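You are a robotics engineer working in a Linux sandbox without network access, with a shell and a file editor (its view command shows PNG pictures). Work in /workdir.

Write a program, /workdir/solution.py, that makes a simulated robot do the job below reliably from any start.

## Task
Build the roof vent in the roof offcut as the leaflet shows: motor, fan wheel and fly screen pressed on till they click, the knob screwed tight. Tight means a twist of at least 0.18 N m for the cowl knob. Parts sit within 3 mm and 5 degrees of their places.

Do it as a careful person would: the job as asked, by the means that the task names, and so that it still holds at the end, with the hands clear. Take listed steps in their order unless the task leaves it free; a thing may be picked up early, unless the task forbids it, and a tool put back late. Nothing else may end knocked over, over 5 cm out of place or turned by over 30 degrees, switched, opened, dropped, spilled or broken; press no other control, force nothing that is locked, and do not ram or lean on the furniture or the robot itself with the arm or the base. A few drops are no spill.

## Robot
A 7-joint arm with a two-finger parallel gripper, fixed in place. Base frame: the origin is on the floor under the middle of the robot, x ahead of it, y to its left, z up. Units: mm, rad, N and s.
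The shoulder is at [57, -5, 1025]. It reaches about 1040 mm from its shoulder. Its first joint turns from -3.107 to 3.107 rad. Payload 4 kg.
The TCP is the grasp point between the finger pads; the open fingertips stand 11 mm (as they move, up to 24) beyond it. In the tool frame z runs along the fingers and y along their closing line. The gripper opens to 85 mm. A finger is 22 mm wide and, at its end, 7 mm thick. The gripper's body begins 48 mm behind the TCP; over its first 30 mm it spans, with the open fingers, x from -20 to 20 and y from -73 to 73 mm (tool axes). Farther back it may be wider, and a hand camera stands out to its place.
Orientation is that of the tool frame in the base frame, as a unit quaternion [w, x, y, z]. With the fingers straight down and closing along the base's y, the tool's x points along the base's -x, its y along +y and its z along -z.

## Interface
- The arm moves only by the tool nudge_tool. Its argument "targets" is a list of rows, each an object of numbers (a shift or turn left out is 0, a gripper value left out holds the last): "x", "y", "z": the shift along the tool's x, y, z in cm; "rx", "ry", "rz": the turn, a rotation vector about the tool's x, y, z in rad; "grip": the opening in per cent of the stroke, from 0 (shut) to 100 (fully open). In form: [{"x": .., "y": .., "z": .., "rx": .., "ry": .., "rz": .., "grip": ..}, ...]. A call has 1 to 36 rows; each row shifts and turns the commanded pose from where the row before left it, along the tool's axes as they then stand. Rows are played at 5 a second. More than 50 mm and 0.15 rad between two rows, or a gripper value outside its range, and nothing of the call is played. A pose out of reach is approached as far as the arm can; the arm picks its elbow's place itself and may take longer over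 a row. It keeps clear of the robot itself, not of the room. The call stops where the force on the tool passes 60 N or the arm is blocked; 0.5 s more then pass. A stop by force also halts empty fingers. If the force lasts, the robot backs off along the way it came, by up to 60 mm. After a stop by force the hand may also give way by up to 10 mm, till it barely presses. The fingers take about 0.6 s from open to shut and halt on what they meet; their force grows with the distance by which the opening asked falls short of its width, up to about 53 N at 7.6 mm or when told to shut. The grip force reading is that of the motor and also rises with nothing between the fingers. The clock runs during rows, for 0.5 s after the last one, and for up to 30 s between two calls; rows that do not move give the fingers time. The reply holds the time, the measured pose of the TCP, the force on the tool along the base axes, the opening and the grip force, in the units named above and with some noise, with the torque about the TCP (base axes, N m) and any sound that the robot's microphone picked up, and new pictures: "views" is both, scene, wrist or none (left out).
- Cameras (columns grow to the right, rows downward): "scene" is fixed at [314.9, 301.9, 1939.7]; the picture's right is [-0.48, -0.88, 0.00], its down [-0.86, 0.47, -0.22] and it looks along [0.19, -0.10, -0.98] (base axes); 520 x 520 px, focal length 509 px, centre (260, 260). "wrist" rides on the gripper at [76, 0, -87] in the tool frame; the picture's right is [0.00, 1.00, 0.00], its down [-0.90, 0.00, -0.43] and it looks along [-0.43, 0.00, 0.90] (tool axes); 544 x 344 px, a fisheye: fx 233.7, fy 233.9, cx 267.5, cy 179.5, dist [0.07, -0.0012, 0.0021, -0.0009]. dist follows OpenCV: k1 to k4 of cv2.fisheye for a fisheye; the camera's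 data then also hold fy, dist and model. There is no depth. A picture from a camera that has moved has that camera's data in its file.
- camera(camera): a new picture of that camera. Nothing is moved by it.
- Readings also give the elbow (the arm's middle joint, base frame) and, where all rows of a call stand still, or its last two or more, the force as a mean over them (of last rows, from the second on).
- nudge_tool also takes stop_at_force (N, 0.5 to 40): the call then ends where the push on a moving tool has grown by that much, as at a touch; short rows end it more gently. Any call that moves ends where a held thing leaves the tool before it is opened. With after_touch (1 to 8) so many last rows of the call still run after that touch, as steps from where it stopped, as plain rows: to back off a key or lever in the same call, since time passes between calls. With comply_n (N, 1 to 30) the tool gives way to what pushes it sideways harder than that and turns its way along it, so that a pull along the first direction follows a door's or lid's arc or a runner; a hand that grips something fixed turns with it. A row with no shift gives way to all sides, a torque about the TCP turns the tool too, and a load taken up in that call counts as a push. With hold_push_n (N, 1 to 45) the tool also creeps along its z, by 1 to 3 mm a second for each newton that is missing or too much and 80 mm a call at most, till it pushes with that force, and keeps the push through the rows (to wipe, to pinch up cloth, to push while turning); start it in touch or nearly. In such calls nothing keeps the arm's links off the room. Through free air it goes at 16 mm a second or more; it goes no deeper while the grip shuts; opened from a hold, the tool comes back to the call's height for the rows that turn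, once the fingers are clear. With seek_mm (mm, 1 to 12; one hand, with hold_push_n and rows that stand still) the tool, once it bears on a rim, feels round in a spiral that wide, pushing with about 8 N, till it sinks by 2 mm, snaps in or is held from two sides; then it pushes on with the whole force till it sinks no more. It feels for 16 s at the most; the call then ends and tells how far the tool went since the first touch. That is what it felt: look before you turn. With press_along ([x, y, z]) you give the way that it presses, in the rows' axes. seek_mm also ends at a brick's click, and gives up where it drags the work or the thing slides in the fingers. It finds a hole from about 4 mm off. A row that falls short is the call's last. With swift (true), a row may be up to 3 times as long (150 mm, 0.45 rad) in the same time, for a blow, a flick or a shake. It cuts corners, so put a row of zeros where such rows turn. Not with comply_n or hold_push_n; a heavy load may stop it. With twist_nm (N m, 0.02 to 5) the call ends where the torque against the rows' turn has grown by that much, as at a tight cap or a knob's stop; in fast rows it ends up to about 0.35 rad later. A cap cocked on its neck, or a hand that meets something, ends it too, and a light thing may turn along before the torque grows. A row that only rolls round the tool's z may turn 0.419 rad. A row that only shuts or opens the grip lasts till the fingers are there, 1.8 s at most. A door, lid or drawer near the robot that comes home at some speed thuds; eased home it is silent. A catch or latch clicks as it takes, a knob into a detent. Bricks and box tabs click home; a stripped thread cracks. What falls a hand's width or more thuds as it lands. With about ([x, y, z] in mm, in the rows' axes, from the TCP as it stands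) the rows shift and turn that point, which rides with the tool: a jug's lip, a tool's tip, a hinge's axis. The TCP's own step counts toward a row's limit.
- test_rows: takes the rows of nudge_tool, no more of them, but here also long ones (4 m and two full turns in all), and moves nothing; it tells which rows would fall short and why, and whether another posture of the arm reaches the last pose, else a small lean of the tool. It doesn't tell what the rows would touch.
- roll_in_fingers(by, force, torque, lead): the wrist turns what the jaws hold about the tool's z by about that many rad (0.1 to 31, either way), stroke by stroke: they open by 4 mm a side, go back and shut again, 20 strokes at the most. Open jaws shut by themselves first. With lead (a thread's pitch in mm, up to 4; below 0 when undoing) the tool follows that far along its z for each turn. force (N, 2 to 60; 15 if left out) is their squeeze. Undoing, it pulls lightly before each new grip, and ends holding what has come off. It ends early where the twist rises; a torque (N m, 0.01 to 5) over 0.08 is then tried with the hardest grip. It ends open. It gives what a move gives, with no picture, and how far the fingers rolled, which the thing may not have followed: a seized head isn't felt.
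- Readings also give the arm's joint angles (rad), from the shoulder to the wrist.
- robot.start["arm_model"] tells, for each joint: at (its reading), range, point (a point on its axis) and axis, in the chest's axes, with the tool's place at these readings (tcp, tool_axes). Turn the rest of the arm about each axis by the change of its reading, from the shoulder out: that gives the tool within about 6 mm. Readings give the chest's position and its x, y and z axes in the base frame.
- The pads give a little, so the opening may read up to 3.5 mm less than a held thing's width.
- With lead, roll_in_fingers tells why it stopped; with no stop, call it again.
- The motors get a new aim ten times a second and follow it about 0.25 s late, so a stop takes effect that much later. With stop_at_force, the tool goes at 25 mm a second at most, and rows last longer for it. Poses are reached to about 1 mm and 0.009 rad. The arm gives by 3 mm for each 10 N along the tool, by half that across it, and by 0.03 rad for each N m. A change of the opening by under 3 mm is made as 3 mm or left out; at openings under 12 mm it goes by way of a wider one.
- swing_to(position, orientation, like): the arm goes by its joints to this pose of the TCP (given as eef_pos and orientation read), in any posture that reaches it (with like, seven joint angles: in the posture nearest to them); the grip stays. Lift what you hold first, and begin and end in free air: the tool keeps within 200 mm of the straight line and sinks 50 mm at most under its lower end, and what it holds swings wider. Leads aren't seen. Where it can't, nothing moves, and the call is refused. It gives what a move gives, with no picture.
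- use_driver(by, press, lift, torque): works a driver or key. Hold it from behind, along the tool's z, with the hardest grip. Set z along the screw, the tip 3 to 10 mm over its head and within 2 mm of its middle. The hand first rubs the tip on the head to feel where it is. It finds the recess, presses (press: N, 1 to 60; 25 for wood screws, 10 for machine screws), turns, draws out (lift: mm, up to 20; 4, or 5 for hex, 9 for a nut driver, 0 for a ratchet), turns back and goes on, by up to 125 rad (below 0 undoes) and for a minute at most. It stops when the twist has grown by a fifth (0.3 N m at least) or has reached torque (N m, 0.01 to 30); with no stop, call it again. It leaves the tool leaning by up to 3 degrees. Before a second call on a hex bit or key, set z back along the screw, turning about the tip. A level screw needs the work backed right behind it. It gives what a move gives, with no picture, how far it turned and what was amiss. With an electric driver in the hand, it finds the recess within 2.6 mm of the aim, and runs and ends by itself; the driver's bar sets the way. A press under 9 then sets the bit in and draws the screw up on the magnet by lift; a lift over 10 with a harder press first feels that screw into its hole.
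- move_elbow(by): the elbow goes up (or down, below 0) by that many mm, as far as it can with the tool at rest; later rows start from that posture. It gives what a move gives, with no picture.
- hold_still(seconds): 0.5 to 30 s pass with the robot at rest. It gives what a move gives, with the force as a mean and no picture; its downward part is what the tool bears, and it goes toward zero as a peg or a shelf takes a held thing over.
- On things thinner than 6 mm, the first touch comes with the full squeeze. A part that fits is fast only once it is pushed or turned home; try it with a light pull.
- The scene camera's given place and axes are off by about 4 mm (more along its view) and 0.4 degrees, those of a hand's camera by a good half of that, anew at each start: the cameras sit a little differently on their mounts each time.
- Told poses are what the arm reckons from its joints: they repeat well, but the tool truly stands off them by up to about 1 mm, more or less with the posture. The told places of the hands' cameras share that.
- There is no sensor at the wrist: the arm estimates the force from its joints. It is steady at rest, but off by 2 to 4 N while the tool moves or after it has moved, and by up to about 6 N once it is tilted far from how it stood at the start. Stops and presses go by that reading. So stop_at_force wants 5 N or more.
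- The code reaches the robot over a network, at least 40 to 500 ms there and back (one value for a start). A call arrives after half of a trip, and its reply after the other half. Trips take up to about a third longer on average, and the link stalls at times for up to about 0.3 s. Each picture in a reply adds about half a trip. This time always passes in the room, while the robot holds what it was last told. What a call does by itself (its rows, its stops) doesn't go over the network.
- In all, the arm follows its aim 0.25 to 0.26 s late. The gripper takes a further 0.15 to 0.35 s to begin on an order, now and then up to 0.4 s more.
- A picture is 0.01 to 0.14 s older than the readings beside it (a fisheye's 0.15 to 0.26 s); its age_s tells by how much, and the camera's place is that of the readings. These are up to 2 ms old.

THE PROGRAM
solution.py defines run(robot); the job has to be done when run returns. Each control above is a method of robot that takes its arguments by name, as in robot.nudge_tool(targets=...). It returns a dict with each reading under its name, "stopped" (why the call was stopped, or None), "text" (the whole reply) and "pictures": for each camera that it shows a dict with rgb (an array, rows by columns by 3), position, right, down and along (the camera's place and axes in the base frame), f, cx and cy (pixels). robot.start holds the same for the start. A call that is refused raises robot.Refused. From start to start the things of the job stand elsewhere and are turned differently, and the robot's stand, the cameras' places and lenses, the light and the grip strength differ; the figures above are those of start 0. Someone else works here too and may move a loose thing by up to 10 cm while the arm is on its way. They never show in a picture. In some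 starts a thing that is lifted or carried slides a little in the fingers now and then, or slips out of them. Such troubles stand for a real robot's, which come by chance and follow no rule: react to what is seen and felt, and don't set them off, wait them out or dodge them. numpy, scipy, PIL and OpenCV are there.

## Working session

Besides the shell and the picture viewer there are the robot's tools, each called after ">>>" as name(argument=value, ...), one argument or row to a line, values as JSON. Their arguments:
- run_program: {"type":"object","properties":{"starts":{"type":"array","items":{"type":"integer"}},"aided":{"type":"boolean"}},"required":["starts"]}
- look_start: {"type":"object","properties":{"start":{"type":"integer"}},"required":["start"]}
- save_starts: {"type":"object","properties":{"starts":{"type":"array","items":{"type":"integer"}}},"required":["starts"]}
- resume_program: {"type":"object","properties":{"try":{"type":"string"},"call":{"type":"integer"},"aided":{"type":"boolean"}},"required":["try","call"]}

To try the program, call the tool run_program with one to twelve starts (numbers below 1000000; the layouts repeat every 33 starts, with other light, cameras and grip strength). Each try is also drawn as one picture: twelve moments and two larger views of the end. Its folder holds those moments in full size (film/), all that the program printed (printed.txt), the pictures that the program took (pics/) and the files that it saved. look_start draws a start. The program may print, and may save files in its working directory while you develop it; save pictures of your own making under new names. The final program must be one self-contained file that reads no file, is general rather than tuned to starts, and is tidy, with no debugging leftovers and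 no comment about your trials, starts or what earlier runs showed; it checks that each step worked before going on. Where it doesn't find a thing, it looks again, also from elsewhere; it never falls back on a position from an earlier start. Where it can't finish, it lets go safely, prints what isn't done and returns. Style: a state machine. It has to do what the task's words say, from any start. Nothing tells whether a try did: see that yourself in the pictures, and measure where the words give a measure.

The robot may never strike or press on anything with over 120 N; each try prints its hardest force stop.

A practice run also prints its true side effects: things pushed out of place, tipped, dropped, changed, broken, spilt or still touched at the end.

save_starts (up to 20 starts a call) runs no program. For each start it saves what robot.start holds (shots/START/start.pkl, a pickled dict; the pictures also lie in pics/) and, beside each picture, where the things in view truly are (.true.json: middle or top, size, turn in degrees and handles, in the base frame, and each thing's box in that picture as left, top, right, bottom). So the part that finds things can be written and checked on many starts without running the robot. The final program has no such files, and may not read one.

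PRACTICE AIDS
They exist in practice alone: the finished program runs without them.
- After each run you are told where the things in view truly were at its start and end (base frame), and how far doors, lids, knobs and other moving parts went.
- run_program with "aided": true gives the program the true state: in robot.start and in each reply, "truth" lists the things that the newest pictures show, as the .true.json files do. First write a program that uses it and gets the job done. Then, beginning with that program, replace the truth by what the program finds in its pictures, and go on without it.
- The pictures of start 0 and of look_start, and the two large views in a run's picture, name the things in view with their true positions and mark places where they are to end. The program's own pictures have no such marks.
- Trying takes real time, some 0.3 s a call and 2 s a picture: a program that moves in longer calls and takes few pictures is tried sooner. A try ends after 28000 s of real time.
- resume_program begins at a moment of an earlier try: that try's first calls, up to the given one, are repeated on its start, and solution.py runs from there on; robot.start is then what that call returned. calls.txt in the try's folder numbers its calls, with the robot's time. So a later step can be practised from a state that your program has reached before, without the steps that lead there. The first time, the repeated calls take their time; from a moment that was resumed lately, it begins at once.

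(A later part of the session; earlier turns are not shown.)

```bash
cd /workdir; wc -l src/*; grep -v '^      \[' runs/013_start0/printed.txt | grep -v cpu | cut -c1-190 | head -230
```

```text
   96 src/a_geometry.py
  200 src/b_models.py
  254 src/c_vision.py
  173 src/d_planning.py
  116 src/e_arm.py
  424 src/f_job.py
 1263 total
== survey  t0 call 0
    thing roof offcut c[662.2 204.  865.6] yaw -0.1 tilt 0.0
    thing leaflet c[798.8 133.3 978.6] yaw -0.1 tilt 0.0
    thing vent cowl c[697.  -45.5 866.1] yaw 0.0 tilt 0.0 | true [700.0, -50.0, 870.0] yaw -90.0 tilt 0 err [-3.   4.5 -3.9]
    thing fan wheel c[489.6  52.1 856.6] yaw 0.9 tilt 0.0 | true [492.0, 48.0, 861.0] yaw -179.0 tilt 0 err [-2.4  4.1 -4.4]
    thing square seal c[536.6 538.  849.4] yaw 40.7 tilt 0.0 | true [538.0, 534.0, 854.0] yaw -139.0 tilt 0 err [-1.4  4.  -4.6]
    thing vent body c[728.  450.4 871.5] yaw 85.8 tilt 0.0 | true [730.0, 446.0, 876.0] yaw -4.0 tilt 0 err [-2.   4.4 -4.5]
    thing fly screen c[461.9 -95.1 881.6] yaw 0.0 tilt 0.0 | true [464.0, -100.0, 886.0] yaw 158.0 tilt 0 err [-2.1  4.9 -4.4]
    thing cowl knob c[ 664.8 -162.9  854.1] yaw 0.0 tilt 0.0 | true [670.0, -170.0, 859.0] yaw 87.0 tilt 0 err [-5.2  7.1 -4.9]
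    thing fan motor c[494.6 357.6 859.6] yaw -103.3 tilt 90.0 | true [500.0, 353.0, 864.0] yaw -106.0 tilt 90 err [-5.4  4.6 -4.4]
== calibrate  t10 call 5
    fit roof offcut sup 0.99/109 c[662.4 198.8 869.8] yaw 0.1 tilt 0.0 | true [665.0, 200.0, 870.0] yaw -90.0 tilt 0 err [-2.6 -1.2 -0.2]
    fit roof offcut sup 1.00/424 c[663.8 200.5 870.1] yaw 0.1 tilt 0.0 | true [665.0, 200.0, 870.0] yaw -90.0 tilt 0 err [-1.2  0.5  0.1]
    fit roof offcut sup 0.99/427 c[663.8 200.5 869.7] yaw 0.1 tilt 0.0 | true [665.0, 200.0, 870.0] yaw -90.0 tilt 0 err [-1.2  0.5 -0.3]
    mount [-0.79  0.77  0.71] [-2.38 -2.6  -1.88] level 849.6621675794349
== next_part  t50 call 18
== approach square seal t50 call 18
    fit square seal sup 0.62/88 c[536.2 534.7 849.4] yaw 130.8 tilt 0.0 | true [538.0, 534.0, 854.0] yaw -139.0 tilt 0 err [-1.8  0.7 -4.6]
    plan pick [575. 486. 872.] lean 0.15 span 679 q[ 0.8  1.   0.   0.8  0.   1.2 -0. ]
    plan put [661. 138. 916.] lean 0.15 span 605 q[ 0.2  0.7  0.   1.2  0.   1.  -0.3]
== grasp square seal t55 call 21
    fit square seal sup 0.72/78 c[537.2 533.6 849.4] yaw 130.9 tilt 0.0 | true [538.0, 534.0, 854.0] yaw -139.0 tilt 0 err [-0.8 -0.4 -4.6]
    fit square seal sup 0.80/74 c[537.  533.5 849.4] yaw 130.9 tilt 0.0 | true [538.0, 534.0, 854.0] yaw -139.0 tilt 0 err [-1.  -0.5 -4.6]
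    fit square seal sup 1.00/63 c[535.9 533.7 865.8] yaw 131.0 tilt 0.8 | true [537.0, 534.0, 867.0] yaw -139.0 tilt 0 err [-1.1 -0.3 -1.2]
== carry square seal t69 call 33
== align square seal t74 call 34
    fit square seal sup 0.94/62 c[663.2 200.2 904.8] yaw 90.0 tilt 0.4 | true [665.0, 200.0, 905.0] yaw 180.0 tilt 1 err [-1.8  0.2 -0.2]
    fit roof offcut sup 0.66/47 c[664.  200.7 869.7] yaw 0.1 tilt 0.0 | true [665.0, 200.0, 870.0] yaw -90.0 tilt 0 err [-1.   0.7 -0.3]
    fit square seal sup 0.81/63 c[664.3 200.8 897.7] yaw 90.2 tilt 0.4 | true [665.0, 201.0, 898.0] yaw 180.0 tilt 0 err [-0.7 -0.2 -0.3]
    fit roof offcut sup 1.00/47 c[663.7 200.5 869.7] yaw 0.1 tilt 0.0 | true [665.0, 200.0, 870.0] yaw -90.0 tilt 0 err [-1.3  0.5 -0.3]
    fit square seal sup 0.78/63 c[662.7 200.2 900.2] yaw 90.1 tilt 0.5 | true [664.0, 200.0, 900.0] yaw 180.0 tilt 0 err [-1.3  0.2  0.2]
    fit square seal sup 0.78/63 c[662.7 200.2 900.2] yaw 90.1 tilt 0.5 | true [664.0, 200.0, 900.0] yaw 180.0 tilt 0 err [-1.3  0.2  0.2]
    fit roof offcut sup 1.00/47 c[663.8 200.8 869.7] yaw 0.0 tilt 0.0 | true [665.0, 200.0, 870.0] yaw -90.0 tilt 0 err [-1.2  0.8 -0.3]
    fit square seal sup 0.82/62 c[663.2 200.6 897.8] yaw 90.0 tilt 0.4 | true [665.0, 200.0, 898.0] yaw 180.0 tilt 0 err [-1.8  0.6 -0.2]
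    fit roof offcut sup 0.98/47 c[663.7 200.7 869.7] yaw 0.0 tilt 0.0 | true [665.0, 200.0, 870.0] yaw -90.0 tilt 0 err [-1.3  0.7 -0.3]
    fit square seal sup 0.77/62 c[663.1 200.5 898.2] yaw 90.0 tilt 0.6 | true [665.0, 200.0, 898.0] yaw 180.0 tilt 0 err [-1.9  0.5  0.2]
    fit square seal sup 0.55/64 c[664.1 200.1 888. ] yaw 90.0 tilt 0.4 | true [665.0, 200.0, 898.0] yaw 180.0 tilt 0 err [ -0.9   0.1 -10. ]
    fit roof offcut sup 0.85/47 c[663.5 201.2 869.7] yaw 0.1 tilt 0.0 | true [665.0, 200.0, 870.0] yaw -90.0 tilt 0 err [-1.5  1.2 -0.3]
== set_down square seal t109 call 68
== inspect square seal t134 call 74
    fit square seal sup 0.78/90 c[665.4 197.4 893.4] yaw 89.8 tilt 0.0 | true [667.0, 197.0, 894.0] yaw 180.0 tilt 0 err [-1.6  0.4 -0.6]
    fit square seal sup 0.78/90 c[665.5 197.4 893.5] yaw 89.9 tilt 0.2 | true [667.0, 197.0, 894.0] yaw 180.0 tilt 0 err [-1.5  0.4 -0.5]
    fit roof offcut sup 0.98/47 c[663.8 200.5 869.7] yaw 0.1 tilt 0.0 | true [665.0, 200.0, 870.0] yaw -90.0 tilt 0 err [-1.2  0.5 -0.3]
square seal: it is not in its place
== approach square seal t137 call 77
    fit square seal sup 0.80/91 c[665.7 197.3 893.5] yaw 89.8 tilt 0.2 | true [667.0, 197.0, 894.0] yaw 180.0 tilt 0 err [-1.3  0.3 -0.5]
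    plan pick [666. 135. 915.] lean 0.00 span 653 q[ 0.2  0.9  0.   1.   0.   1.3 -0.2]
    plan put [664. 138. 915.] lean 0.00 span 651 q[ 0.2  0.8  0.   1.  -0.   1.3 -0.2]
== grasp square seal t141 call 80
    fit square seal sup 0.96/82 c[665.5 197.7 893.5] yaw 89.8 tilt 0.2 | true [667.0, 197.0, 894.0] yaw 180.0 tilt 0 err [-1.5  0.7 -0.5]
    fit square seal sup 0.99/77 c[665.6 197.6 893.5] yaw 89.7 tilt 0.2 | true [667.0, 197.0, 894.0] yaw 180.0 tilt 0 err [-1.4  0.6 -0.5]
    fit square seal sup 1.00/63 c[665.3 197.  913.7] yaw 89.8 tilt 0.3 | true [667.0, 196.0, 914.0] yaw 180.0 tilt 0 err [-1.7  1.  -0.3]
== carry square seal t154 call 92
== align square seal t156 call 93
    fit square seal sup 0.97/64 c[663.5 200.2 903.4] yaw 90.3 tilt 0.4 | true [665.0, 200.0, 904.0] yaw -180.0 tilt 0 err [-1.5  0.2 -0.6]
    fit roof offcut sup 0.79/47 c[663.8 200.6 869.7] yaw 0.1 tilt 0.0 | true [665.0, 200.0, 870.0] yaw -90.0 tilt 0 err [-1.2  0.6 -0.3]
    fit square seal sup 0.75/63 c[663.5 200.7 898.4] yaw 89.6 tilt 0.5 | true [665.0, 200.0, 899.0] yaw 180.0 tilt 1 err [-1.5  0.7 -0.6]
    fit square seal sup 0.67/67 c[663.7 200.6 896.3] yaw 89.9 tilt 3.2 | true [665.0, 200.0, 899.0] yaw 180.0 tilt 1 err [-1.3  0.6 -2.7]
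    fit roof offcut sup 1.00/46 c[663.7 200.9 869.7] yaw 0.0 tilt 0.0 | true [665.0, 200.0, 870.0] yaw -90.0 tilt 0 err [-1.3  0.9 -0.3]
    fit square seal sup 0.76/63 c[663.7 200.2 899.1] yaw 90.2 tilt 0.4 | true [665.0, 200.0, 899.0] yaw 180.0 tilt 0 err [-1.3  0.2  0.1]
    fit square seal sup 0.75/63 c[663.7 200.2 898.8] yaw 90.2 tilt 0.2 | true [665.0, 200.0, 899.0] yaw 180.0 tilt 0 err [-1.3  0.2 -0.2]
    fit roof offcut sup 0.96/46 c[663.8 200.8 869.7] yaw 0.0 tilt 0.0 | true [665.0, 200.0, 870.0] yaw -90.0 tilt 0 err [-1.2  0.8 -0.3]
    fit square seal sup 0.78/63 c[664.3 200.4 898.6] yaw 89.7 tilt 0.3 | true [665.0, 200.0, 898.0] yaw 179.0 tilt 1 err [-0.7  0.4  0.6]
    fit square seal sup 0.79/63 c[664.3 200.5 898.2] yaw 89.7 tilt 0.3 | true [665.0, 200.0, 898.0] yaw 179.0 tilt 1 err [-0.7  0.5  0.2]
    fit roof offcut sup 1.00/46 c[663.7 200.8 869.7] yaw 0.0 tilt 0.0 | true [665.0, 200.0, 870.0] yaw -90.0 tilt 0 err [-1.3  0.8 -0.3]
    fit square seal sup 0.86/63 c[663.5 201.2 897.7] yaw 90.2 tilt 0.5 | true [665.0, 201.0, 897.0] yaw 180.0 tilt 0 err [-1.5  0.2  0.7]
    fit roof offcut sup 1.00/46 c[663.7 200.8 869.7] yaw 0.1 tilt 0.0 | true [665.0, 200.0, 870.0] yaw -90.0 tilt 0 err [-1.3  0.8 -0.3]
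== set_down square seal t192 call 127
== inspect square seal t196 call 130
    fit square seal sup 0.93/91 c[663.8 200.9 893.4] yaw 90.1 tilt 0.0 | true [665.0, 201.0, 894.0] yaw 180.0 tilt 0 err [-1.2 -0.1 -0.6]
    fit square seal sup 0.95/91 c[663.8 200.9 893.4] yaw 90.1 tilt 0.2 | true [665.0, 201.0, 894.0] yaw 180.0 tilt 0 err [-1.2 -0.1 -0.6]
    fit roof offcut sup 1.00/38 c[663.8 200.4 869.7] yaw 0.0 tilt 0.0 | true [665.0, 200.0, 870.0] yaw -90.0 tilt 0 err [-1.2  0.4 -0.3]
== next_part square seal t199 call 133
== approach vent body t199 call 133
    fit vent body sup 0.75/153 c[729.1 446.9 871.5] yaw 86.4 tilt 0.0 | true [730.0, 446.0, 876.0] yaw -4.0 tilt 0 err [-0.9  0.9 -4.5]
    plan pick [692. 482. 898.] lean 0.50 span 663 q[ 0.6  1.   0.   0.9 -0.1  0.8  0.1]
    plan put [625. 233. 934.] lean 0.50 span 510 q[ 0.3  0.5  0.   1.6 -0.5  0.6  0.8]
== grasp vent body t205 call 136
    fit vent body sup 0.56/130 c[730.  446.4 871.5] yaw 85.7 tilt 0.0 | true [730.0, 446.0, 876.0] yaw -4.0 tilt 0 err [ 0.   0.4 -4.5]
    fit vent body sup 0.44/122 c[730.3 446.2 871.5] yaw 85.0 tilt 0.0 | true [730.0, 446.0, 876.0] yaw -4.0 tilt 0 err [ 0.3  0.2 -4.5]
vent body: it has been moved
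== approach vent body t214 call 142
    fit vent body sup 0.65/159 c[728.5 447.  871.5] yaw 87.6 tilt 0.0 | true [730.0, 446.0, 876.0] yaw -4.0 tilt 0 err [-1.5  1.  -4.5]
    plan pick [691. 482. 898.] lean 0.50 span 662 q[ 0.6  1.   0.   0.9 -0.1  0.8  0.2]
    plan put [625. 233. 934.] lean 0.50 span 510 q[ 0.3  0.5  0.   1.6 -0.5  0.6  0.8]
== grasp vent body t217 call 145
    fit vent body sup 0.57/133 c[730.4 446.  871.5] yaw 85.9 tilt 0.0 | true [730.0, 446.0, 876.0] yaw -4.0 tilt 0 err [ 0.4 -0.  -4.5]
    fit vent body sup 0.44/126 c[730.6 446.2 871.5] yaw 85.1 tilt 0.0 | true [730.0, 446.0, 876.0] yaw -4.0 tilt 0 err [ 0.6  0.2 -4.5]
vent body: it has been moved
== approach vent body t227 call 151
    fit vent body sup 0.70/162 c[728.8 447.1 871.5] yaw 86.6 tilt 0.0 | true [730.0, 446.0, 876.0] yaw -4.0 tilt 0 err [-1.2  1.1 -4.5]
    plan pick [692. 482. 898.] lean 0.50 span 663 q[ 0.6  1.   0.   0.9 -0.1  0.8  0.1]
    plan put [625. 233. 934.] lean 0.50 span 510 q[ 0.3  0.5  0.   1.6 -0.5  0.6  0.8]
== grasp vent body t230 call 154
    fit vent body sup 0.55/132 c[730.2 446.2 871.5] yaw 85.4 tilt 0.0 | true [730.0, 446.0, 876.0] yaw -4.0 tilt 0 err [ 0.2  0.2 -4.5]
    fit vent body sup 0.43/127 c[730.7 446.2 871.5] yaw 85.0 tilt 0.0 | true [730.0, 446.0, 876.0] yaw -4.0 tilt 0 err [ 0.7  0.2 -4.5]
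vent body: it has been moved
== approach vent body t239 call 160
    fit vent body sup 0.72/163 c[729.  447.3 871.5] yaw 86.5 tilt 0.0 | true [730.0, 446.0, 876.0] yaw -4.0 tilt 0 err [-1.   1.3 -4.5]
    plan pick [692. 483. 898.] lean 0.50 span 663 q[ 0.6  1.   0.   0.9 -0.1  0.8  0.1]
    plan put [625. 233. 934.] lean 0.50 span 510 q[ 0.3  0.5  0.   1.6 -0.5  0.6  0.8]
== grasp vent body t242 call 163
    fit vent body sup 0.57/132 c[730.1 446.  871.5] yaw 86.1 tilt 0.0 | true [730.0, 446.0, 876.0] yaw -4.0 tilt 0 err [ 0.1 -0.  -4.5]
    fit vent body sup 0.47/121 c[730.3 446.2 871.5] yaw 85.2 tilt 0.0 | true [730.0, 446.0, 876.0] yaw -4.0 tilt 0 err [ 0.3  0.2 -4.5]
    fit vent body sup 0.97/125 c[729.3 446.3 896.4] yaw 86.1 tilt 1.2 | true [730.0, 446.0, 897.0] yaw -4.0 tilt 1 err [-0.7  0.3 -0.6]
== carry vent body t255 call 173
== align vent body t259 call 174
    fit vent body sup 0.93/122 c[664.3 201.6 930.5] yaw 91.2 tilt 4.5 | true [665.0, 201.0, 931.0] yaw 1.0 tilt 4 err [-0.7  0.6 -0.5]
    fit roof offcut sup 1.00/19 c[663.9 200.9 869.7] yaw 0.1 tilt 0.0 | true [665.0, 200.0, 870.0] yaw -90.0 tilt 0 err [-1.1  0.9 -0.3]
    fit vent body sup 0.97/121 c[663.4 200.7 928.7] yaw 90.2 tilt 0.2 | true [665.0, 200.0, 929.0] yaw 0.0 tilt 0 err [-1.6  0.7 -0.3]
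    fit roof offcut sup 1.00/32 c[663.8 200.6 869.7] yaw 0.1 tilt 0.0 | true [665.0, 200.0, 870.0] yaw -90.0 tilt 0 err [-1.2  0.6 -0.3]
== set_down vent body t265 call 181
== inspect vent body t272 call 184
    fit vent body sup 0.97/175 c[663.4 201.1 907.5] yaw 90.2 tilt 0.0 | true [665.0, 201.0, 908.0] yaw 0.0 tilt 0 err [-1.6  0.1 -0.5]
    fit vent body sup 0.97/175 c[663.4 201.1 907.7] yaw 90.1 tilt 0.1 | true [665.0, 201.0, 908.0] yaw 0.0 tilt 0 err [-1.6  0.1 -0.3]
    fit roof offcut sup 1.00/46 c[663.9 200.5 869.7] yaw 0.1 tilt 0.0 | true [665.0, 200.0, 870.0] yaw -90.0 tilt 0 err [-1.1  0.5 -0.3]
== next_part vent body t276 call 187
== approach fan motor t276 call 187
    fit fan motor sup 0.98/57 c[496.5 351.7 859.6] yaw -108.1 tilt 90.0 | true [500.0, 353.0, 864.0] yaw -106.0 tilt 90 err [-3.5 -1.3 -4.4]
    plan pick [495. 348. 874.] lean 0.60 span 435 q[ 0.4  0.6  0.   1.9 -1.1  0.5 -1.4]
    plan put [488. 348. 874.] lean 0.97 span 300 q[ 0.6  0.6  0.   2.3  0.2 -0.8 -0. ]
== grasp fan motor t281 call 190
    fit fan motor sup 0.60/86 c[500.8 358.9 859.6] yaw -109.3 tilt 90.0 | true [500.0, 353.0, 864.0] yaw -106.0 tilt 90 err [ 0.8  5.9 -4.4]
fan motor: it has been moved
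== approach fan motor t290 call 193
    fit fan motor sup 0.98/57 c[496.5 351.6 859.6] yaw -107.5 tilt 90.0 | true [500.0, 353.0, 864.0] yaw -106.0 tilt 90 err [-3.5 -1.4 -4.4]
    plan pick [494. 345. 872.] lean 0.78 span 400 q[ 0.4  0.6  0.   2.  -1.6  0.6  2.4]
    plan put [493. 369. 877.] lean 0.79 span 674 q[1.  1.1 0.  0.8 0.6 1.7 0.9]
== grasp fan motor t297 call 196
    fit fan motor sup 0.66/85 c[498.8 353.5 859.6] yaw -106.2 tilt 90.0 | true [500.0, 353.0, 864.0] yaw -106.0 tilt 90 err [-1.2  0.5 -4.4]
    fit fan motor sup 0.58/85 c[498.5 353.7 859.6] yaw -103.8 tilt 90.0 | true [500.0, 353.0, 864.0] yaw -106.0 tilt 90 err [-1.5  0.7 -4.4]
    fit fan motor sup 0.81/72 c[498.  353.1 880.3] yaw -104.2 tilt 91.5 | true [499.0, 353.0, 882.0] yaw 166.0 tilt 90 err [-1.   0.1 -1.7]
== carry fan motor t315 call 206
== set_down fan motor t320 call 207
== approach fan motor t326 call 210
    fit fan motor sup 0.86/86 c[497.5 358.8 870.7] yaw -67.5 tilt 0.0 | true [499.0, 358.0, 871.0] yaw 122.0 tilt 0 err [-1.5  0.8 -0.3]
    plan pick [497. 359. 889.] lean 0.00 span 592 q[ 0.7  0.7  0.   1.3 -0.   1.1 -0. ]
    plan put [663. 201. 927.] lean 0.00 span 670 q[ 0.3  0.9  0.   0.9 -0.   1.4 -0.1]
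== grasp fan motor t330 call 213
    fit fan motor sup 0.85/85 c[497.4 358.6 870.7] yaw -67.5 tilt 0.0 | true [499.0, 358.0, 871.0] yaw 122.0 tilt 0 err [-1.6  0.6 -0.3]
    fit fan motor sup 0.70/86 c[497.1 358.4 870.7] yaw -67.5 tilt 0.0 | true [499.0, 358.0, 871.0] yaw 122.0 tilt 0 err [-1.9  0.4 -0.3]
    fit fan motor sup 0.92/75 c[498.4 359.5 891.6] yaw -67.6 tilt 2.5 | true [499.0, 359.0, 891.0] yaw 122.0 tilt 1 err [-0.6  0.5  0.6]
== carry fan motor t341 call 222
== align fan motor t345 call 223
    fit fan motor sup 0.84/76 c[664.2 202.1 965.3] yaw -89.6 tilt 0.7 | true [664.0, 201.0, 965.0] yaw 100.0 tilt 2 err [0.2 1.1 0.3]
    fit roof offcut sup 1.00/43 c[663.8 200.6 869.7] yaw 0.1 tilt 0.0 | true [665.0, 200.0, 870.0] yaw -90.0 tilt 0 err [-1.2  0.6 -0.3]
    fit fan motor sup 0.74/74 c[664.2 201.4 927.3] yaw -89.6 tilt 1.0 | true [664.0, 201.0, 926.0] yaw 100.0 tilt 3 err [0.2 0.4 1.3]
    fit fan motor sup 0.73/75 c[664.2 201.4 927.3] yaw -89.6 tilt 0.8 | true [664.0, 201.0, 926.0] yaw 100.0 tilt 3 err [0.2 0.4 1.3]
    fit roof offcut sup 1.00/36 c[663.7 200.4 869.7] yaw 0.1 tilt 0.0 | true [665.0, 200.0, 870.0] yaw -90.0 tilt 0 err [-1.3  0.4 -0.3]
    fit fan motor sup 0.72/74 c[663.6 200.6 927.2] yaw -89.6 tilt 0.1 | true [664.0, 200.0, 925.0] yaw 100.0 tilt 3 err [-0.4  0.6  2.2]
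    fit fan motor sup 0.77/74 c[660.5 199.7 923.5] yaw -89.6 tilt 4.8 | true [664.0, 200.0, 925.0] yaw 100.0 tilt 3 err [-3.5 -0.3 -1.5]
    fit roof offcut sup 1.00/36 c[663.7 200.6 869.7] yaw 0.1 tilt 0.0 | true [665.0, 200.0, 870.0] yaw -90.0 tilt 0 err [-1.3  0.6 -0.3]
== set_down fan motor t363 call 240
== press fan motor t368 call 243
== inspect fan motor t385 call 258
    fit fan motor sup 0.78/85 c[664.1 201.4 907.7] yaw -89.6 tilt 0.0 | true [665.0, 201.0, 908.0] yaw 98.0 tilt 0 err [-0.9  0.4 -0.3]
    fit fan motor sup 0.77/86 c[664.4 201.5 908.5] yaw -89.6 tilt 1.0 | true [665.0, 201.0, 908.0] yaw 98.0 tilt 0 err [-0.6  0.5  0.5]
    fit roof offcut sup 1.00/46 c[663.9 200.6 869.7] yaw 0.1 tilt 0.0 | true [665.0, 200.0, 870.0] yaw -90.0 tilt 0 err [-1.1  0.6 -0.3]
== next_part fan motor t388 call 261
== approach fan wheel t388 call 261
    fit fan wheel sup 0.75/95 c[489.1  48.  856.6] yaw 0.8 tilt 0.0 | true [492.0, 48.0, 861.0] yaw -179.0 tilt 0 err [-2.9 -0.  -4.4]
    plan pick [489.  48. 881.] lean 0.00 span 463 q[ 0.1  0.5  0.   1.8 -0.   0.9 -0.1]
    plan put [663. 201. 956.] lean 0.00 span 680 q[ 0.3  0.9  0.   0.8 -0.   1.5  0.1]
== grasp fan wheel t393 call 264
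    fit fan wheel sup 0.74/78 c[488.3  48.1 856.6] yaw 0.6 tilt 0.0 | true [492.0, 48.0, 861.0] yaw -179.0 tilt 0 err [-3.7  0.1 -4.4]
    fit fan wheel sup 0.65/72 c[487.8  48.1 856.6] yaw 0.6 tilt 0.0 | true [492.0, 48.0, 861.0] yaw -179.0 tilt 0 err [-4.2  0.1 -4.4]
    fit fan wheel sup 0.92/66 c[490.3  48.4 879.8] yaw -0.4 tilt 0.7 | true [492.0, 48.0, 879.0] yaw 180.0 tilt 1 err [-1.7  0.4  0.8]
== carry fan wheel t407 call 276
== align fan wheel t411 call 277
    fit fan wheel sup 0.88/66 c[663.8 201.8 954.5] yaw 22.5 tilt 0.4 | true [664.0, 201.0, 954.0] yaw -157.0 tilt 1 err [-0.2  0.8  0.5]
    fit roof offcut sup 1.00/39 c[663.9 200.5 869.7] yaw 0.1 tilt 0.0 | true [665.0, 200.0, 870.0] yaw -90.0 tilt 0 err [-1.1  0.5 -0.3]
    fit fan wheel sup 0.88/67 c[663.3 201.5 945. ] yaw 22.9 tilt 0.5 | true [664.0, 201.0, 944.0] yaw -157.0 tilt 1 err [-0.7  0.5  1. ]
    fit roof offcut sup 1.00/37 c[663.8 200.7 869.7] yaw 0.2 tilt 0.0 | true [665.0, 200.0, 870.0] yaw -90.0 tilt 0 err [-1.2  0.7 -0.3]
== set_down fan wheel t415 call 282
== press fan wheel t420 call 285
== inspect fan wheel t435 call 298
    fit fan wheel sup 0.96/96 c[663.8 201.6 930.2] yaw 23.0 tilt 0.0 | true [665.0, 201.0, 930.0] yaw -157.0 tilt 0 err [-1.2  0.6  0.2]
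    fit fan wheel sup 0.97/96 c[664.3 201.7 931.2] yaw 23.0 tilt 0.6 | true [665.0, 201.0, 930.0] yaw -157.0 tilt 0 err [-0.7  0.7  1.2]
    fit roof offcut sup 1.00/47 c[663.9 200.7 869.7] yaw 0.1 tilt 0.0 | true [665.0, 200.0, 870.0] yaw -90.0 tilt 0 err [-1.1  0.7 -0.3]
== next_part fan wheel t438 call 301
== approach fly screen t438 call 301
    fit fly screen sup 0.55/82 c[463.3 -99.3 881.6] yaw 0.0 tilt 0.0 | true [464.0, -100.0, 886.0] yaw 158.0 tilt 0 err [-0.7  0.7 -4.4]
    plan pick [463. -99. 900.] lean 0.00 span 455 q[-0.2  0.4  0.   1.8 -0.   0.9 -0. ]
    plan put [663. 201. 981.] lean 0.00 span 690 q[ 0.3  0.9  0.   0.7 -0.   1.6 -0.2]
== grasp fly screen t444 call 304
    fit fly screen sup 0.51/72 c[ 462.9 -100.   881.6] yaw 0.0 tilt 0.0 | true [464.0, -100.0, 886.0] yaw 158.0 tilt 0 err [-1.1 -0.  -4.4]
    fit fly screen sup 0.46/56 c[ 462.7 -100.3  881.6] yaw 0.0 tilt 0.0 | true [464.0, -100.0, 886.0] yaw 158.0 tilt 0 err [-1.3 -0.3 -4.4]
    fit fly screen sup 0.85/55 c[ 463.8 -100.8  902.5] yaw 0.1 tilt 1.2 | true [465.0, -102.0, 903.0] yaw 159.0 tilt 0 err [-1.2  1.2 -0.5]
== carry fly screen t458 call 316
fly screen: stopped in row 6: the held thing left the tool; the commanded pose is now the measured one
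== recover fly screen t461 call 317
== give_up fly screen t461 call 317
Not done (stopped in row 6: the held thing left the tool; the commanded pose is now the measured one): fly screen, vent cowl, cowl knob
END t 460.7 calls 317 pictures 67
```

View /workdir/runs/013_start0/film.png

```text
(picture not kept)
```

```bash
cd /workdir; ls; wc -l src/*; cat src/a_geometry.py src/b_models.py
```

```text
dev
pics
runs
shots
solution.py
src
start0
   96 src/a_geometry.py
  200 src/b_models.py
  254 src/c_vision.py
  173 src/d_planning.py
  116 src/e_arm.py
  424 src/f_job.py
 1263 total
"""Builds the roof vent in the roof offcut: seal, body, motor, fan wheel, fly screen, cowl, knob.

The file holds, in this order: geometry, models of the parts, vision, motion planning, the arm,
and the job as a state machine. Lengths are mm, angles rad, forces N. A pose is a 4 x 4 matrix
in the base frame; a part's own frame lies in the middle of its foot, with z along its axis.
"""
import enum
import functools
import itertools
import math
from collections import namedtuple

import cv2
import numpy as np
from scipy.spatial.transform import Rotation

# ---------------------------------------------------------------- geometry

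X, Y, Z = np.eye(3)
DOWN = np.diag([1.0, -1.0, -1.0])       # fingers down, the hand camera on the +x side


def turn(vector):
    return cv2.Rodrigues(np.asarray(vector, float))[0]


def turn_of(rotation):
    return Rotation.from_matrix(rotation).as_rotvec()


def frame(place=(0, 0, 0), rotation=np.eye(3)):
    pose = np.eye(4)
    pose[:3, :3], pose[:3, 3] = rotation, place
    return pose


def upright(x, y, z, yaw=0.0):
    return frame((x, y, z), turn(Z * yaw))


def inverse(pose):
    return frame(-pose[:3, 3] @ pose[:3, :3], pose[:3, :3].T)


def apply(pose, points):
    return np.asarray(points, float) @ pose[:3, :3].T + pose[:3, 3]


def shifted(pose, by):
    return frame(pose[:3, 3] + by, pose[:3, :3])


def wrap(angle, period=2 * math.pi):
    return (angle + period / 2) % period - period / 2


def heading(angle):
    return np.array([math.cos(angle), math.sin(angle), 0.0])


def unit(vectors):
    return vectors / (np.linalg.norm(vectors, axis=-1, keepdims=True) + 1e-9)


def yaw_of(pose):
    return math.atan2(pose[1, 0] - pose[0, 1], pose[0, 0] + pose[1, 1])


def tilt_of(pose):
    return math.acos(np.clip(pose[2, 2], -1, 1))


def apart(a, b):
    """The level distance between two poses."""
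    return math.hypot(*(a[:2, 3] - b[:2, 3]))


def ramp(values, low, high):
    return np.clip((values - low) / (high - low), 0, 1)


def circle(radius, z, count=16):
    angles = np.arange(count) * 2 * math.pi / count
    return np.c_[radius * np.cos(angles), radius * np.sin(angles), np.full(count, float(z))]


def square(half, z, count=4, longer=0.0, span=0.8):
    """Points on the four sides, `count` on each; `longer` adds to the half length along y."""
    along, ones = np.linspace(-span, span, count), np.ones(count)
    sides = np.r_[np.c_[ones, along], np.c_[-along, ones], np.c_[-ones, -along], np.c_[along, -ones]]
    return np.c_[sides * (half, half + longer), np.full(4 * count, float(z))]


def line(a, b, count):
    return np.linspace(np.asarray(a, float), np.asarray(b, float), count)


# ---------------------------------------------------------------- models

class Ring:
    """An upright tube or disc, round or four-sided.

    `edges` names the edges that the cameras can rely on: T and B are the outer top and bottom
    edges, t and b the inner ones, S the flanks. They count where they lie on the outline;
    those in `creases` also show where they lie between two visible faces.
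    """

    def __init__(self, outer, bottom, top, inner=0.0, sided=False, longer=0.0, edges='TBS', creases=''):
        self.outer, self.inner, self.bottom, self.top = outer, inner, bottom, top
        self.sided, self.longer, self.edges, self.creases = sided, longer, edges, creases

    def holds(self, points, margin):
        x, y, z = np.abs(points[..., 0]), np.abs(points[..., 1]), points[..., 2]
        outer = np.maximum(x, y - self.longer) if self.sided else np.hypot(x, y)
        inside = (outer < self.outer + margin) & (z > self.bottom - margin) & (z < self.top + margin)
        if self.inner:
            inside &= (np.maximum(x, y) if self.sided else outer) > self.inner - margin
        return inside

    def outline(self, eye):
        """Points and tangents of the edges that show from `eye`."""
        for name in self.edges.replace('S', ''):
            outer, top = name.isupper(), name in 'Tt'
            size, z = self.outer if outer else self.inner, self.top if top else self.bottom
            if self.sided:
                points = square(size, z, 14, self.longer * outer, 0.85)
                normals = np.repeat([X, Y, -X, -Y], 14, axis=0)
            else:
                points = circle(size, z, int(np.clip(size * 2.5, 10, 64)))
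                normals = unit(points * (1, 1, 0))
            wall_shows = ((eye - points) * normals).sum(1) * (1 if outer else -1) > 0
            face_shows = (eye[2] > z) == top
            shows = (wall_shows | face_shows) if name in self.creases else (wall_shows != face_shows)
            yield points[shows], np.cross(Z, normals[shows])
        distance = math.hypot(eye[0], eye[1])
        if 'S' in self.edges and distance > self.outer:
            for side in (-1, 1):
                foot = self.outer * heading(math.atan2(eye[1], eye[0]) + side * math.acos(self.outer / distance))
                count = max(2, int((self.top - self.bottom) / 3))
                yield line(foot + Z * (self.bottom + 1.5), foot + Z * (self.top - 1.5), count), np.tile(Z, (count, 1))

    def skin(self):
        rings = [(self.outer, self.top)] + [(size, self.bottom) for size in np.arange(self.outer, self.inner, -22)]
        return np.concatenate([square(size, z, 7, self.longer, 1) if self.sided else circle(size, z, int(size / 4) + 5)
                               for size, z in rings])


class Block:
    """A box between two corners; `slope` shears it along x as z rises."""

    def __init__(self, low, high, slope=0.0):
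        self.low, self.high, self.slope = np.minimum(low, high), np.maximum(low, high), slope

    def holds(self, points, margin):
        points = points - self.slope * points[..., 2:] * X
        return ((points > self.low - margin) & (points < self.high + margin)).all(-1)

    def outline(self, eye):
        return ()

    def skin(self):
        counts = np.maximum(2, np.ceil((self.high - self.low) / 22).astype(int) + 1)
        grid = np.array(list(itertools.product(*map(range, counts))))
        grid = grid[((grid == 0) | (grid == counts - 1)).sum(1) >= 2]
        points = self.low + grid * (self.high - self.low) / (counts - 1)
        return points + self.slope * points[:, 2:] * X


class Shape:
    """A thing made of solids.

    `wires` are further edges, each from one point to another. `marks` are groups of points with
    the colour class to be seen there. `period` is the turn after which it looks the same again
    (0 for a round thing), and `rest` its pose as it lies on the bench.
    """

    def __init__(self, name, solids, wires=(), marks=(), period=0.0, rest=np.eye(4)):
        self.name, self.solids, self.marks, self.period, self.rest = name, solids, marks, period, rest
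        self.wires = []
        for a, b in wires:
            points = line(a, b, int(np.clip(math.dist(a, b) / 5, 2, 14)) + 2)[1:-1]
            self.wires.append((points, np.tile(unit(np.subtract(b, a)), (len(points), 1))))
        self.skin = np.concatenate([solid.skin() for solid in solids])
        self.radius = np.linalg.norm(self.skin, axis=1).max()

    def holds(self, pose, points, margin):
        local = apply(inverse(pose), points)
        inside = np.zeros(local.shape[:-1], bool)
        near = (local * local).sum(-1) < (self.radius + 2 * abs(margin)) ** 2
        for solid in self.solids if near.any() else ():
            inside[near] |= solid.holds(local[near], margin)
        return inside

    def outline(self, pose, eye):
        """Points and tangents, in the thing's own frame, of the edges that show from `eye`."""
        local = apply(inverse(pose), eye)
        pieces = [piece for solid in self.solids for piece in solid.outline(local)] + self.wires
        return np.concatenate([piece[0] for piece in pieces]), np.concatenate([piece[1] for piece in pieces])


def blade_wires():
    corners = [(12, -5.2, 4.4), (42.75, -11.2, 2.3), (45.75, 0, 6.2), (42.75, 11.2, 10.1), (12, 5.2, 8.0)]
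    for blade in range(6):
        turned = apply(upright(0, 0, 0, blade * math.pi / 3), corners)
        yield from zip(turned, turned[1:])


def on_side(radius, middle):
    """The rest pose of a cylinder that lies with its axis along x."""
    return frame((-middle, 0, radius), turn(Y * math.pi / 2))


@functools.lru_cache(maxsize=None)
def hand_shape(gap):
    """The gripper at an opening, with its camera and the wrist, in the tool frame."""
    tip, half = fingertip(gap), gap / 2
    solids = [Block((-20, -64 - gap / 9, -92), (20, 64 + gap / 9, tip - 62)),
              Block((-38, -43, -150), (38, 43, -78)),
              Block((20, -18, -105), (93, 18, -68)),
              Block((-44, -44, -340), (44, 44, -150)),
              Block((44, -45, -190), (85, 45, -140))]
    for side in (-1, 1):
        solids += [Block((-11, side * half, tip - 14), (11, side * (half + 7.5), tip)),
                   Block((-11, side * half, tip - 37), (11, side * (half + 12), tip - 14)),
                   Block((-15, side * half, tip - 48), (15, side * (half + 24), tip - 37)),
                   Block((-20, side * min(half, 14), tip - 62), (20, side * (half + 42 - gap / 8), tip - 48))]
    return Shape('hand', solids)


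def fingertip(gap):
    """How far the fingertips stand beyond the TCP at an opening."""
    return 24 - 0.91 * (57.15 - math.sqrt(57.15 ** 2 - (gap / 2 - 4.5) ** 2))


QUARTER = math.pi / 2
OFFCUT_TOP = 40.0
OFFCUT = Shape(
    'roof offcut', [Ring(100, 0, OFFCUT_TOP, 55.5, True, 10, edges='Tt', creases='Tt')], period=math.pi,
    marks=[('plate', np.r_[square(68, 40), square(90, 40, longer=10)]), ('dark', square(35, 36)),
           ('not plate', square(114, 40, longer=10))])
LEAFLET = Shape(
    'leaflet', [Block((0, -210, 0), (200, 210, 265), slope=0.56)], period=2 * math.pi,
    wires=[((0, -210, 1), (0, 210, 1)), ((149, -210, 265), (149, 210, 265)),
           ((0, -210, 1), (149, -210, 265)), ((0, 210, 1), (149, 210, 265))],
    marks=[('paper', line((8, -195, 15), (8, 195, 15), 12)),
           ('paper', np.r_[line((11, -198, 20), (135, -198, 240), 5), line((11, 198, 20), (135, 198, 240), 5)]),
           ('not paper', line((-12, -195, 0), (-12, 195, 0), 12)),
           ('not paper', np.r_[line((11, -226, 20), (135, -226, 240), 5), line((11, 226, 20), (135, 226, 240), 5)])])
SEAL = Shape(
    'square seal', [Ring(68.8, 0.3, 7.5, 55.8, True, edges='TBtb')], period=QUARTER,
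    marks=[('dark', square(62.5, 5, 5)), ('wood', square(42, 0)), ('wood', square(82, 3))])
BODY = Shape(
    'vent body', [Ring(72.3, 16.3, 19.3, 50, True, edges='TB'), Ring(54, 19, 51.7, 49.8, edges='Tt', creases='t'),
                  Ring(54, 0, 16.3, 50, True, edges=''), Ring(18.3, 3, 18.5, 14.5, edges='T', creases='T')],
    period=QUARTER,
    marks=[('white', square(66, 19, 4, span=0.9)), ('wood', square(90, 12)), ('not white', circle(33, 30))])
MOTOR_SOLIDS = [Ring(13.5, 0, 6.8, creases='T'), Ring(13.4, 6.8, 29.5, edges='T', creases='T'),
                Ring(4.9, 29.5, 31.5, edges='T', creases='T'), Ring(1.9, 31.5, 42, edges='S')]
MOTOR = Shape(
    'fan motor', MOTOR_SOLIDS,
    marks=[('metal', circle(9, 30, 8)), ('wood', circle(40, 12))])
MOTOR_ON_SIDE = Shape(
    'fan motor', MOTOR_SOLIDS, period=2 * math.pi, rest=on_side(14, 15),
    marks=[('dark', line((-12, -8, 24), (-12, 8, 24), 3)),
           ('metal', np.r_[line((0, -6, 26), (0, 6, 26), 3), line((9, -6, 26), (9, 6, 26), 3)]),
           ('wood', circle(33, 12))])
WHEEL = Shape(
    'fan wheel', [Ring(10.5, 0, 22, edges=''), Ring(45.5, 2, 10, edges='')], blade_wires(), period=math.pi / 3,
    marks=[('blue', np.r_[circle(5, 18, 3), circle(22, 7, 6), circle(36, 7, 6)]), ('wood', circle(58, 5))])
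SCREEN = Shape(
    'fly screen', [Ring(58, 0, 29, edges='T', creases='T'), Ring(12, 29, 43, edges=''), Ring(3, 43, 72, edges='S')],
    marks=[('grey', np.r_[circle(26, 29, 8), circle(50, 29)]), ('wood', circle(76, 14))])
COWL = Shape(
    'vent cowl', [Ring(82, 0, 2, edges='TB'), Ring(61, 2, 19, edges=''),
                  Ring(14, 19, 41, 3.3, edges='t', creases='t')],
    marks=[('white', np.r_[circle(30, 24, 8), circle(52, 20, 8)]), ('white', circle(73, 8)), ('wood', circle(96, 2))])
KNOB = Shape(
    'cowl knob', [Ring(16, 0, 17, edges='TS', creases='T')],
    marks=[('dark', np.r_[circle(4, 12, 3), circle(11, 12, 8)]), ('wood', circle(31, 8))])

# How a part is held: on a wall `radius` from its axis (0: across the axis), from height `low` to `high`.
Hold = namedtuple('Hold', 'radius low high width opening leans')
# Heights of a part's foot over the bench: `clear` of its mate, lying `loose` on it, and `home`.
# `press` is the opening at which the fingertips push it home, and the height on it where they bear.
Part = namedtuple('Part', 'shape hold clear loose home press on_side', defaults=(None, None))
SLIGHT_LEANS = (0.0, 0.15, 0.3, 0.45)
PARTS = [
    Part(SEAL, Hold(62.3, 1.2, 8, 13, 36, (0.0, 0.15, 0.3, 0.5)), 40, 40, 40),
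    Part(BODY, Hold(51, 26, 52, 6, 28, (0.0, 0.2, 0.35, 0.5, 0.65, 0.8, 0.95)), 48, 32, 32),
    Part(MOTOR, Hold(0, 16, 30, 28, 50, SLIGHT_LEANS), 51, 38, 37, (13, 30), MOTOR_ON_SIDE),
    Part(WHEEL, Hold(0, 11.5, 22, 22, 44, SLIGHT_LEANS), 79, 71.5, 69.5, (0, 22)),
    Part(SCREEN, Hold(0, 31, 43, 24, 46, SLIGHT_LEANS), 85, 77, 76, (34, 29)),
    Part(COWL, Hold(0, 29, 41, 28, 50, SLIGHT_LEANS + (0.6,)), 124, 96, 96),
    Part(KNOB, Hold(0, 3, 18, 32, 54, SLIGHT_LEANS), 148, 143, 137),
]
```

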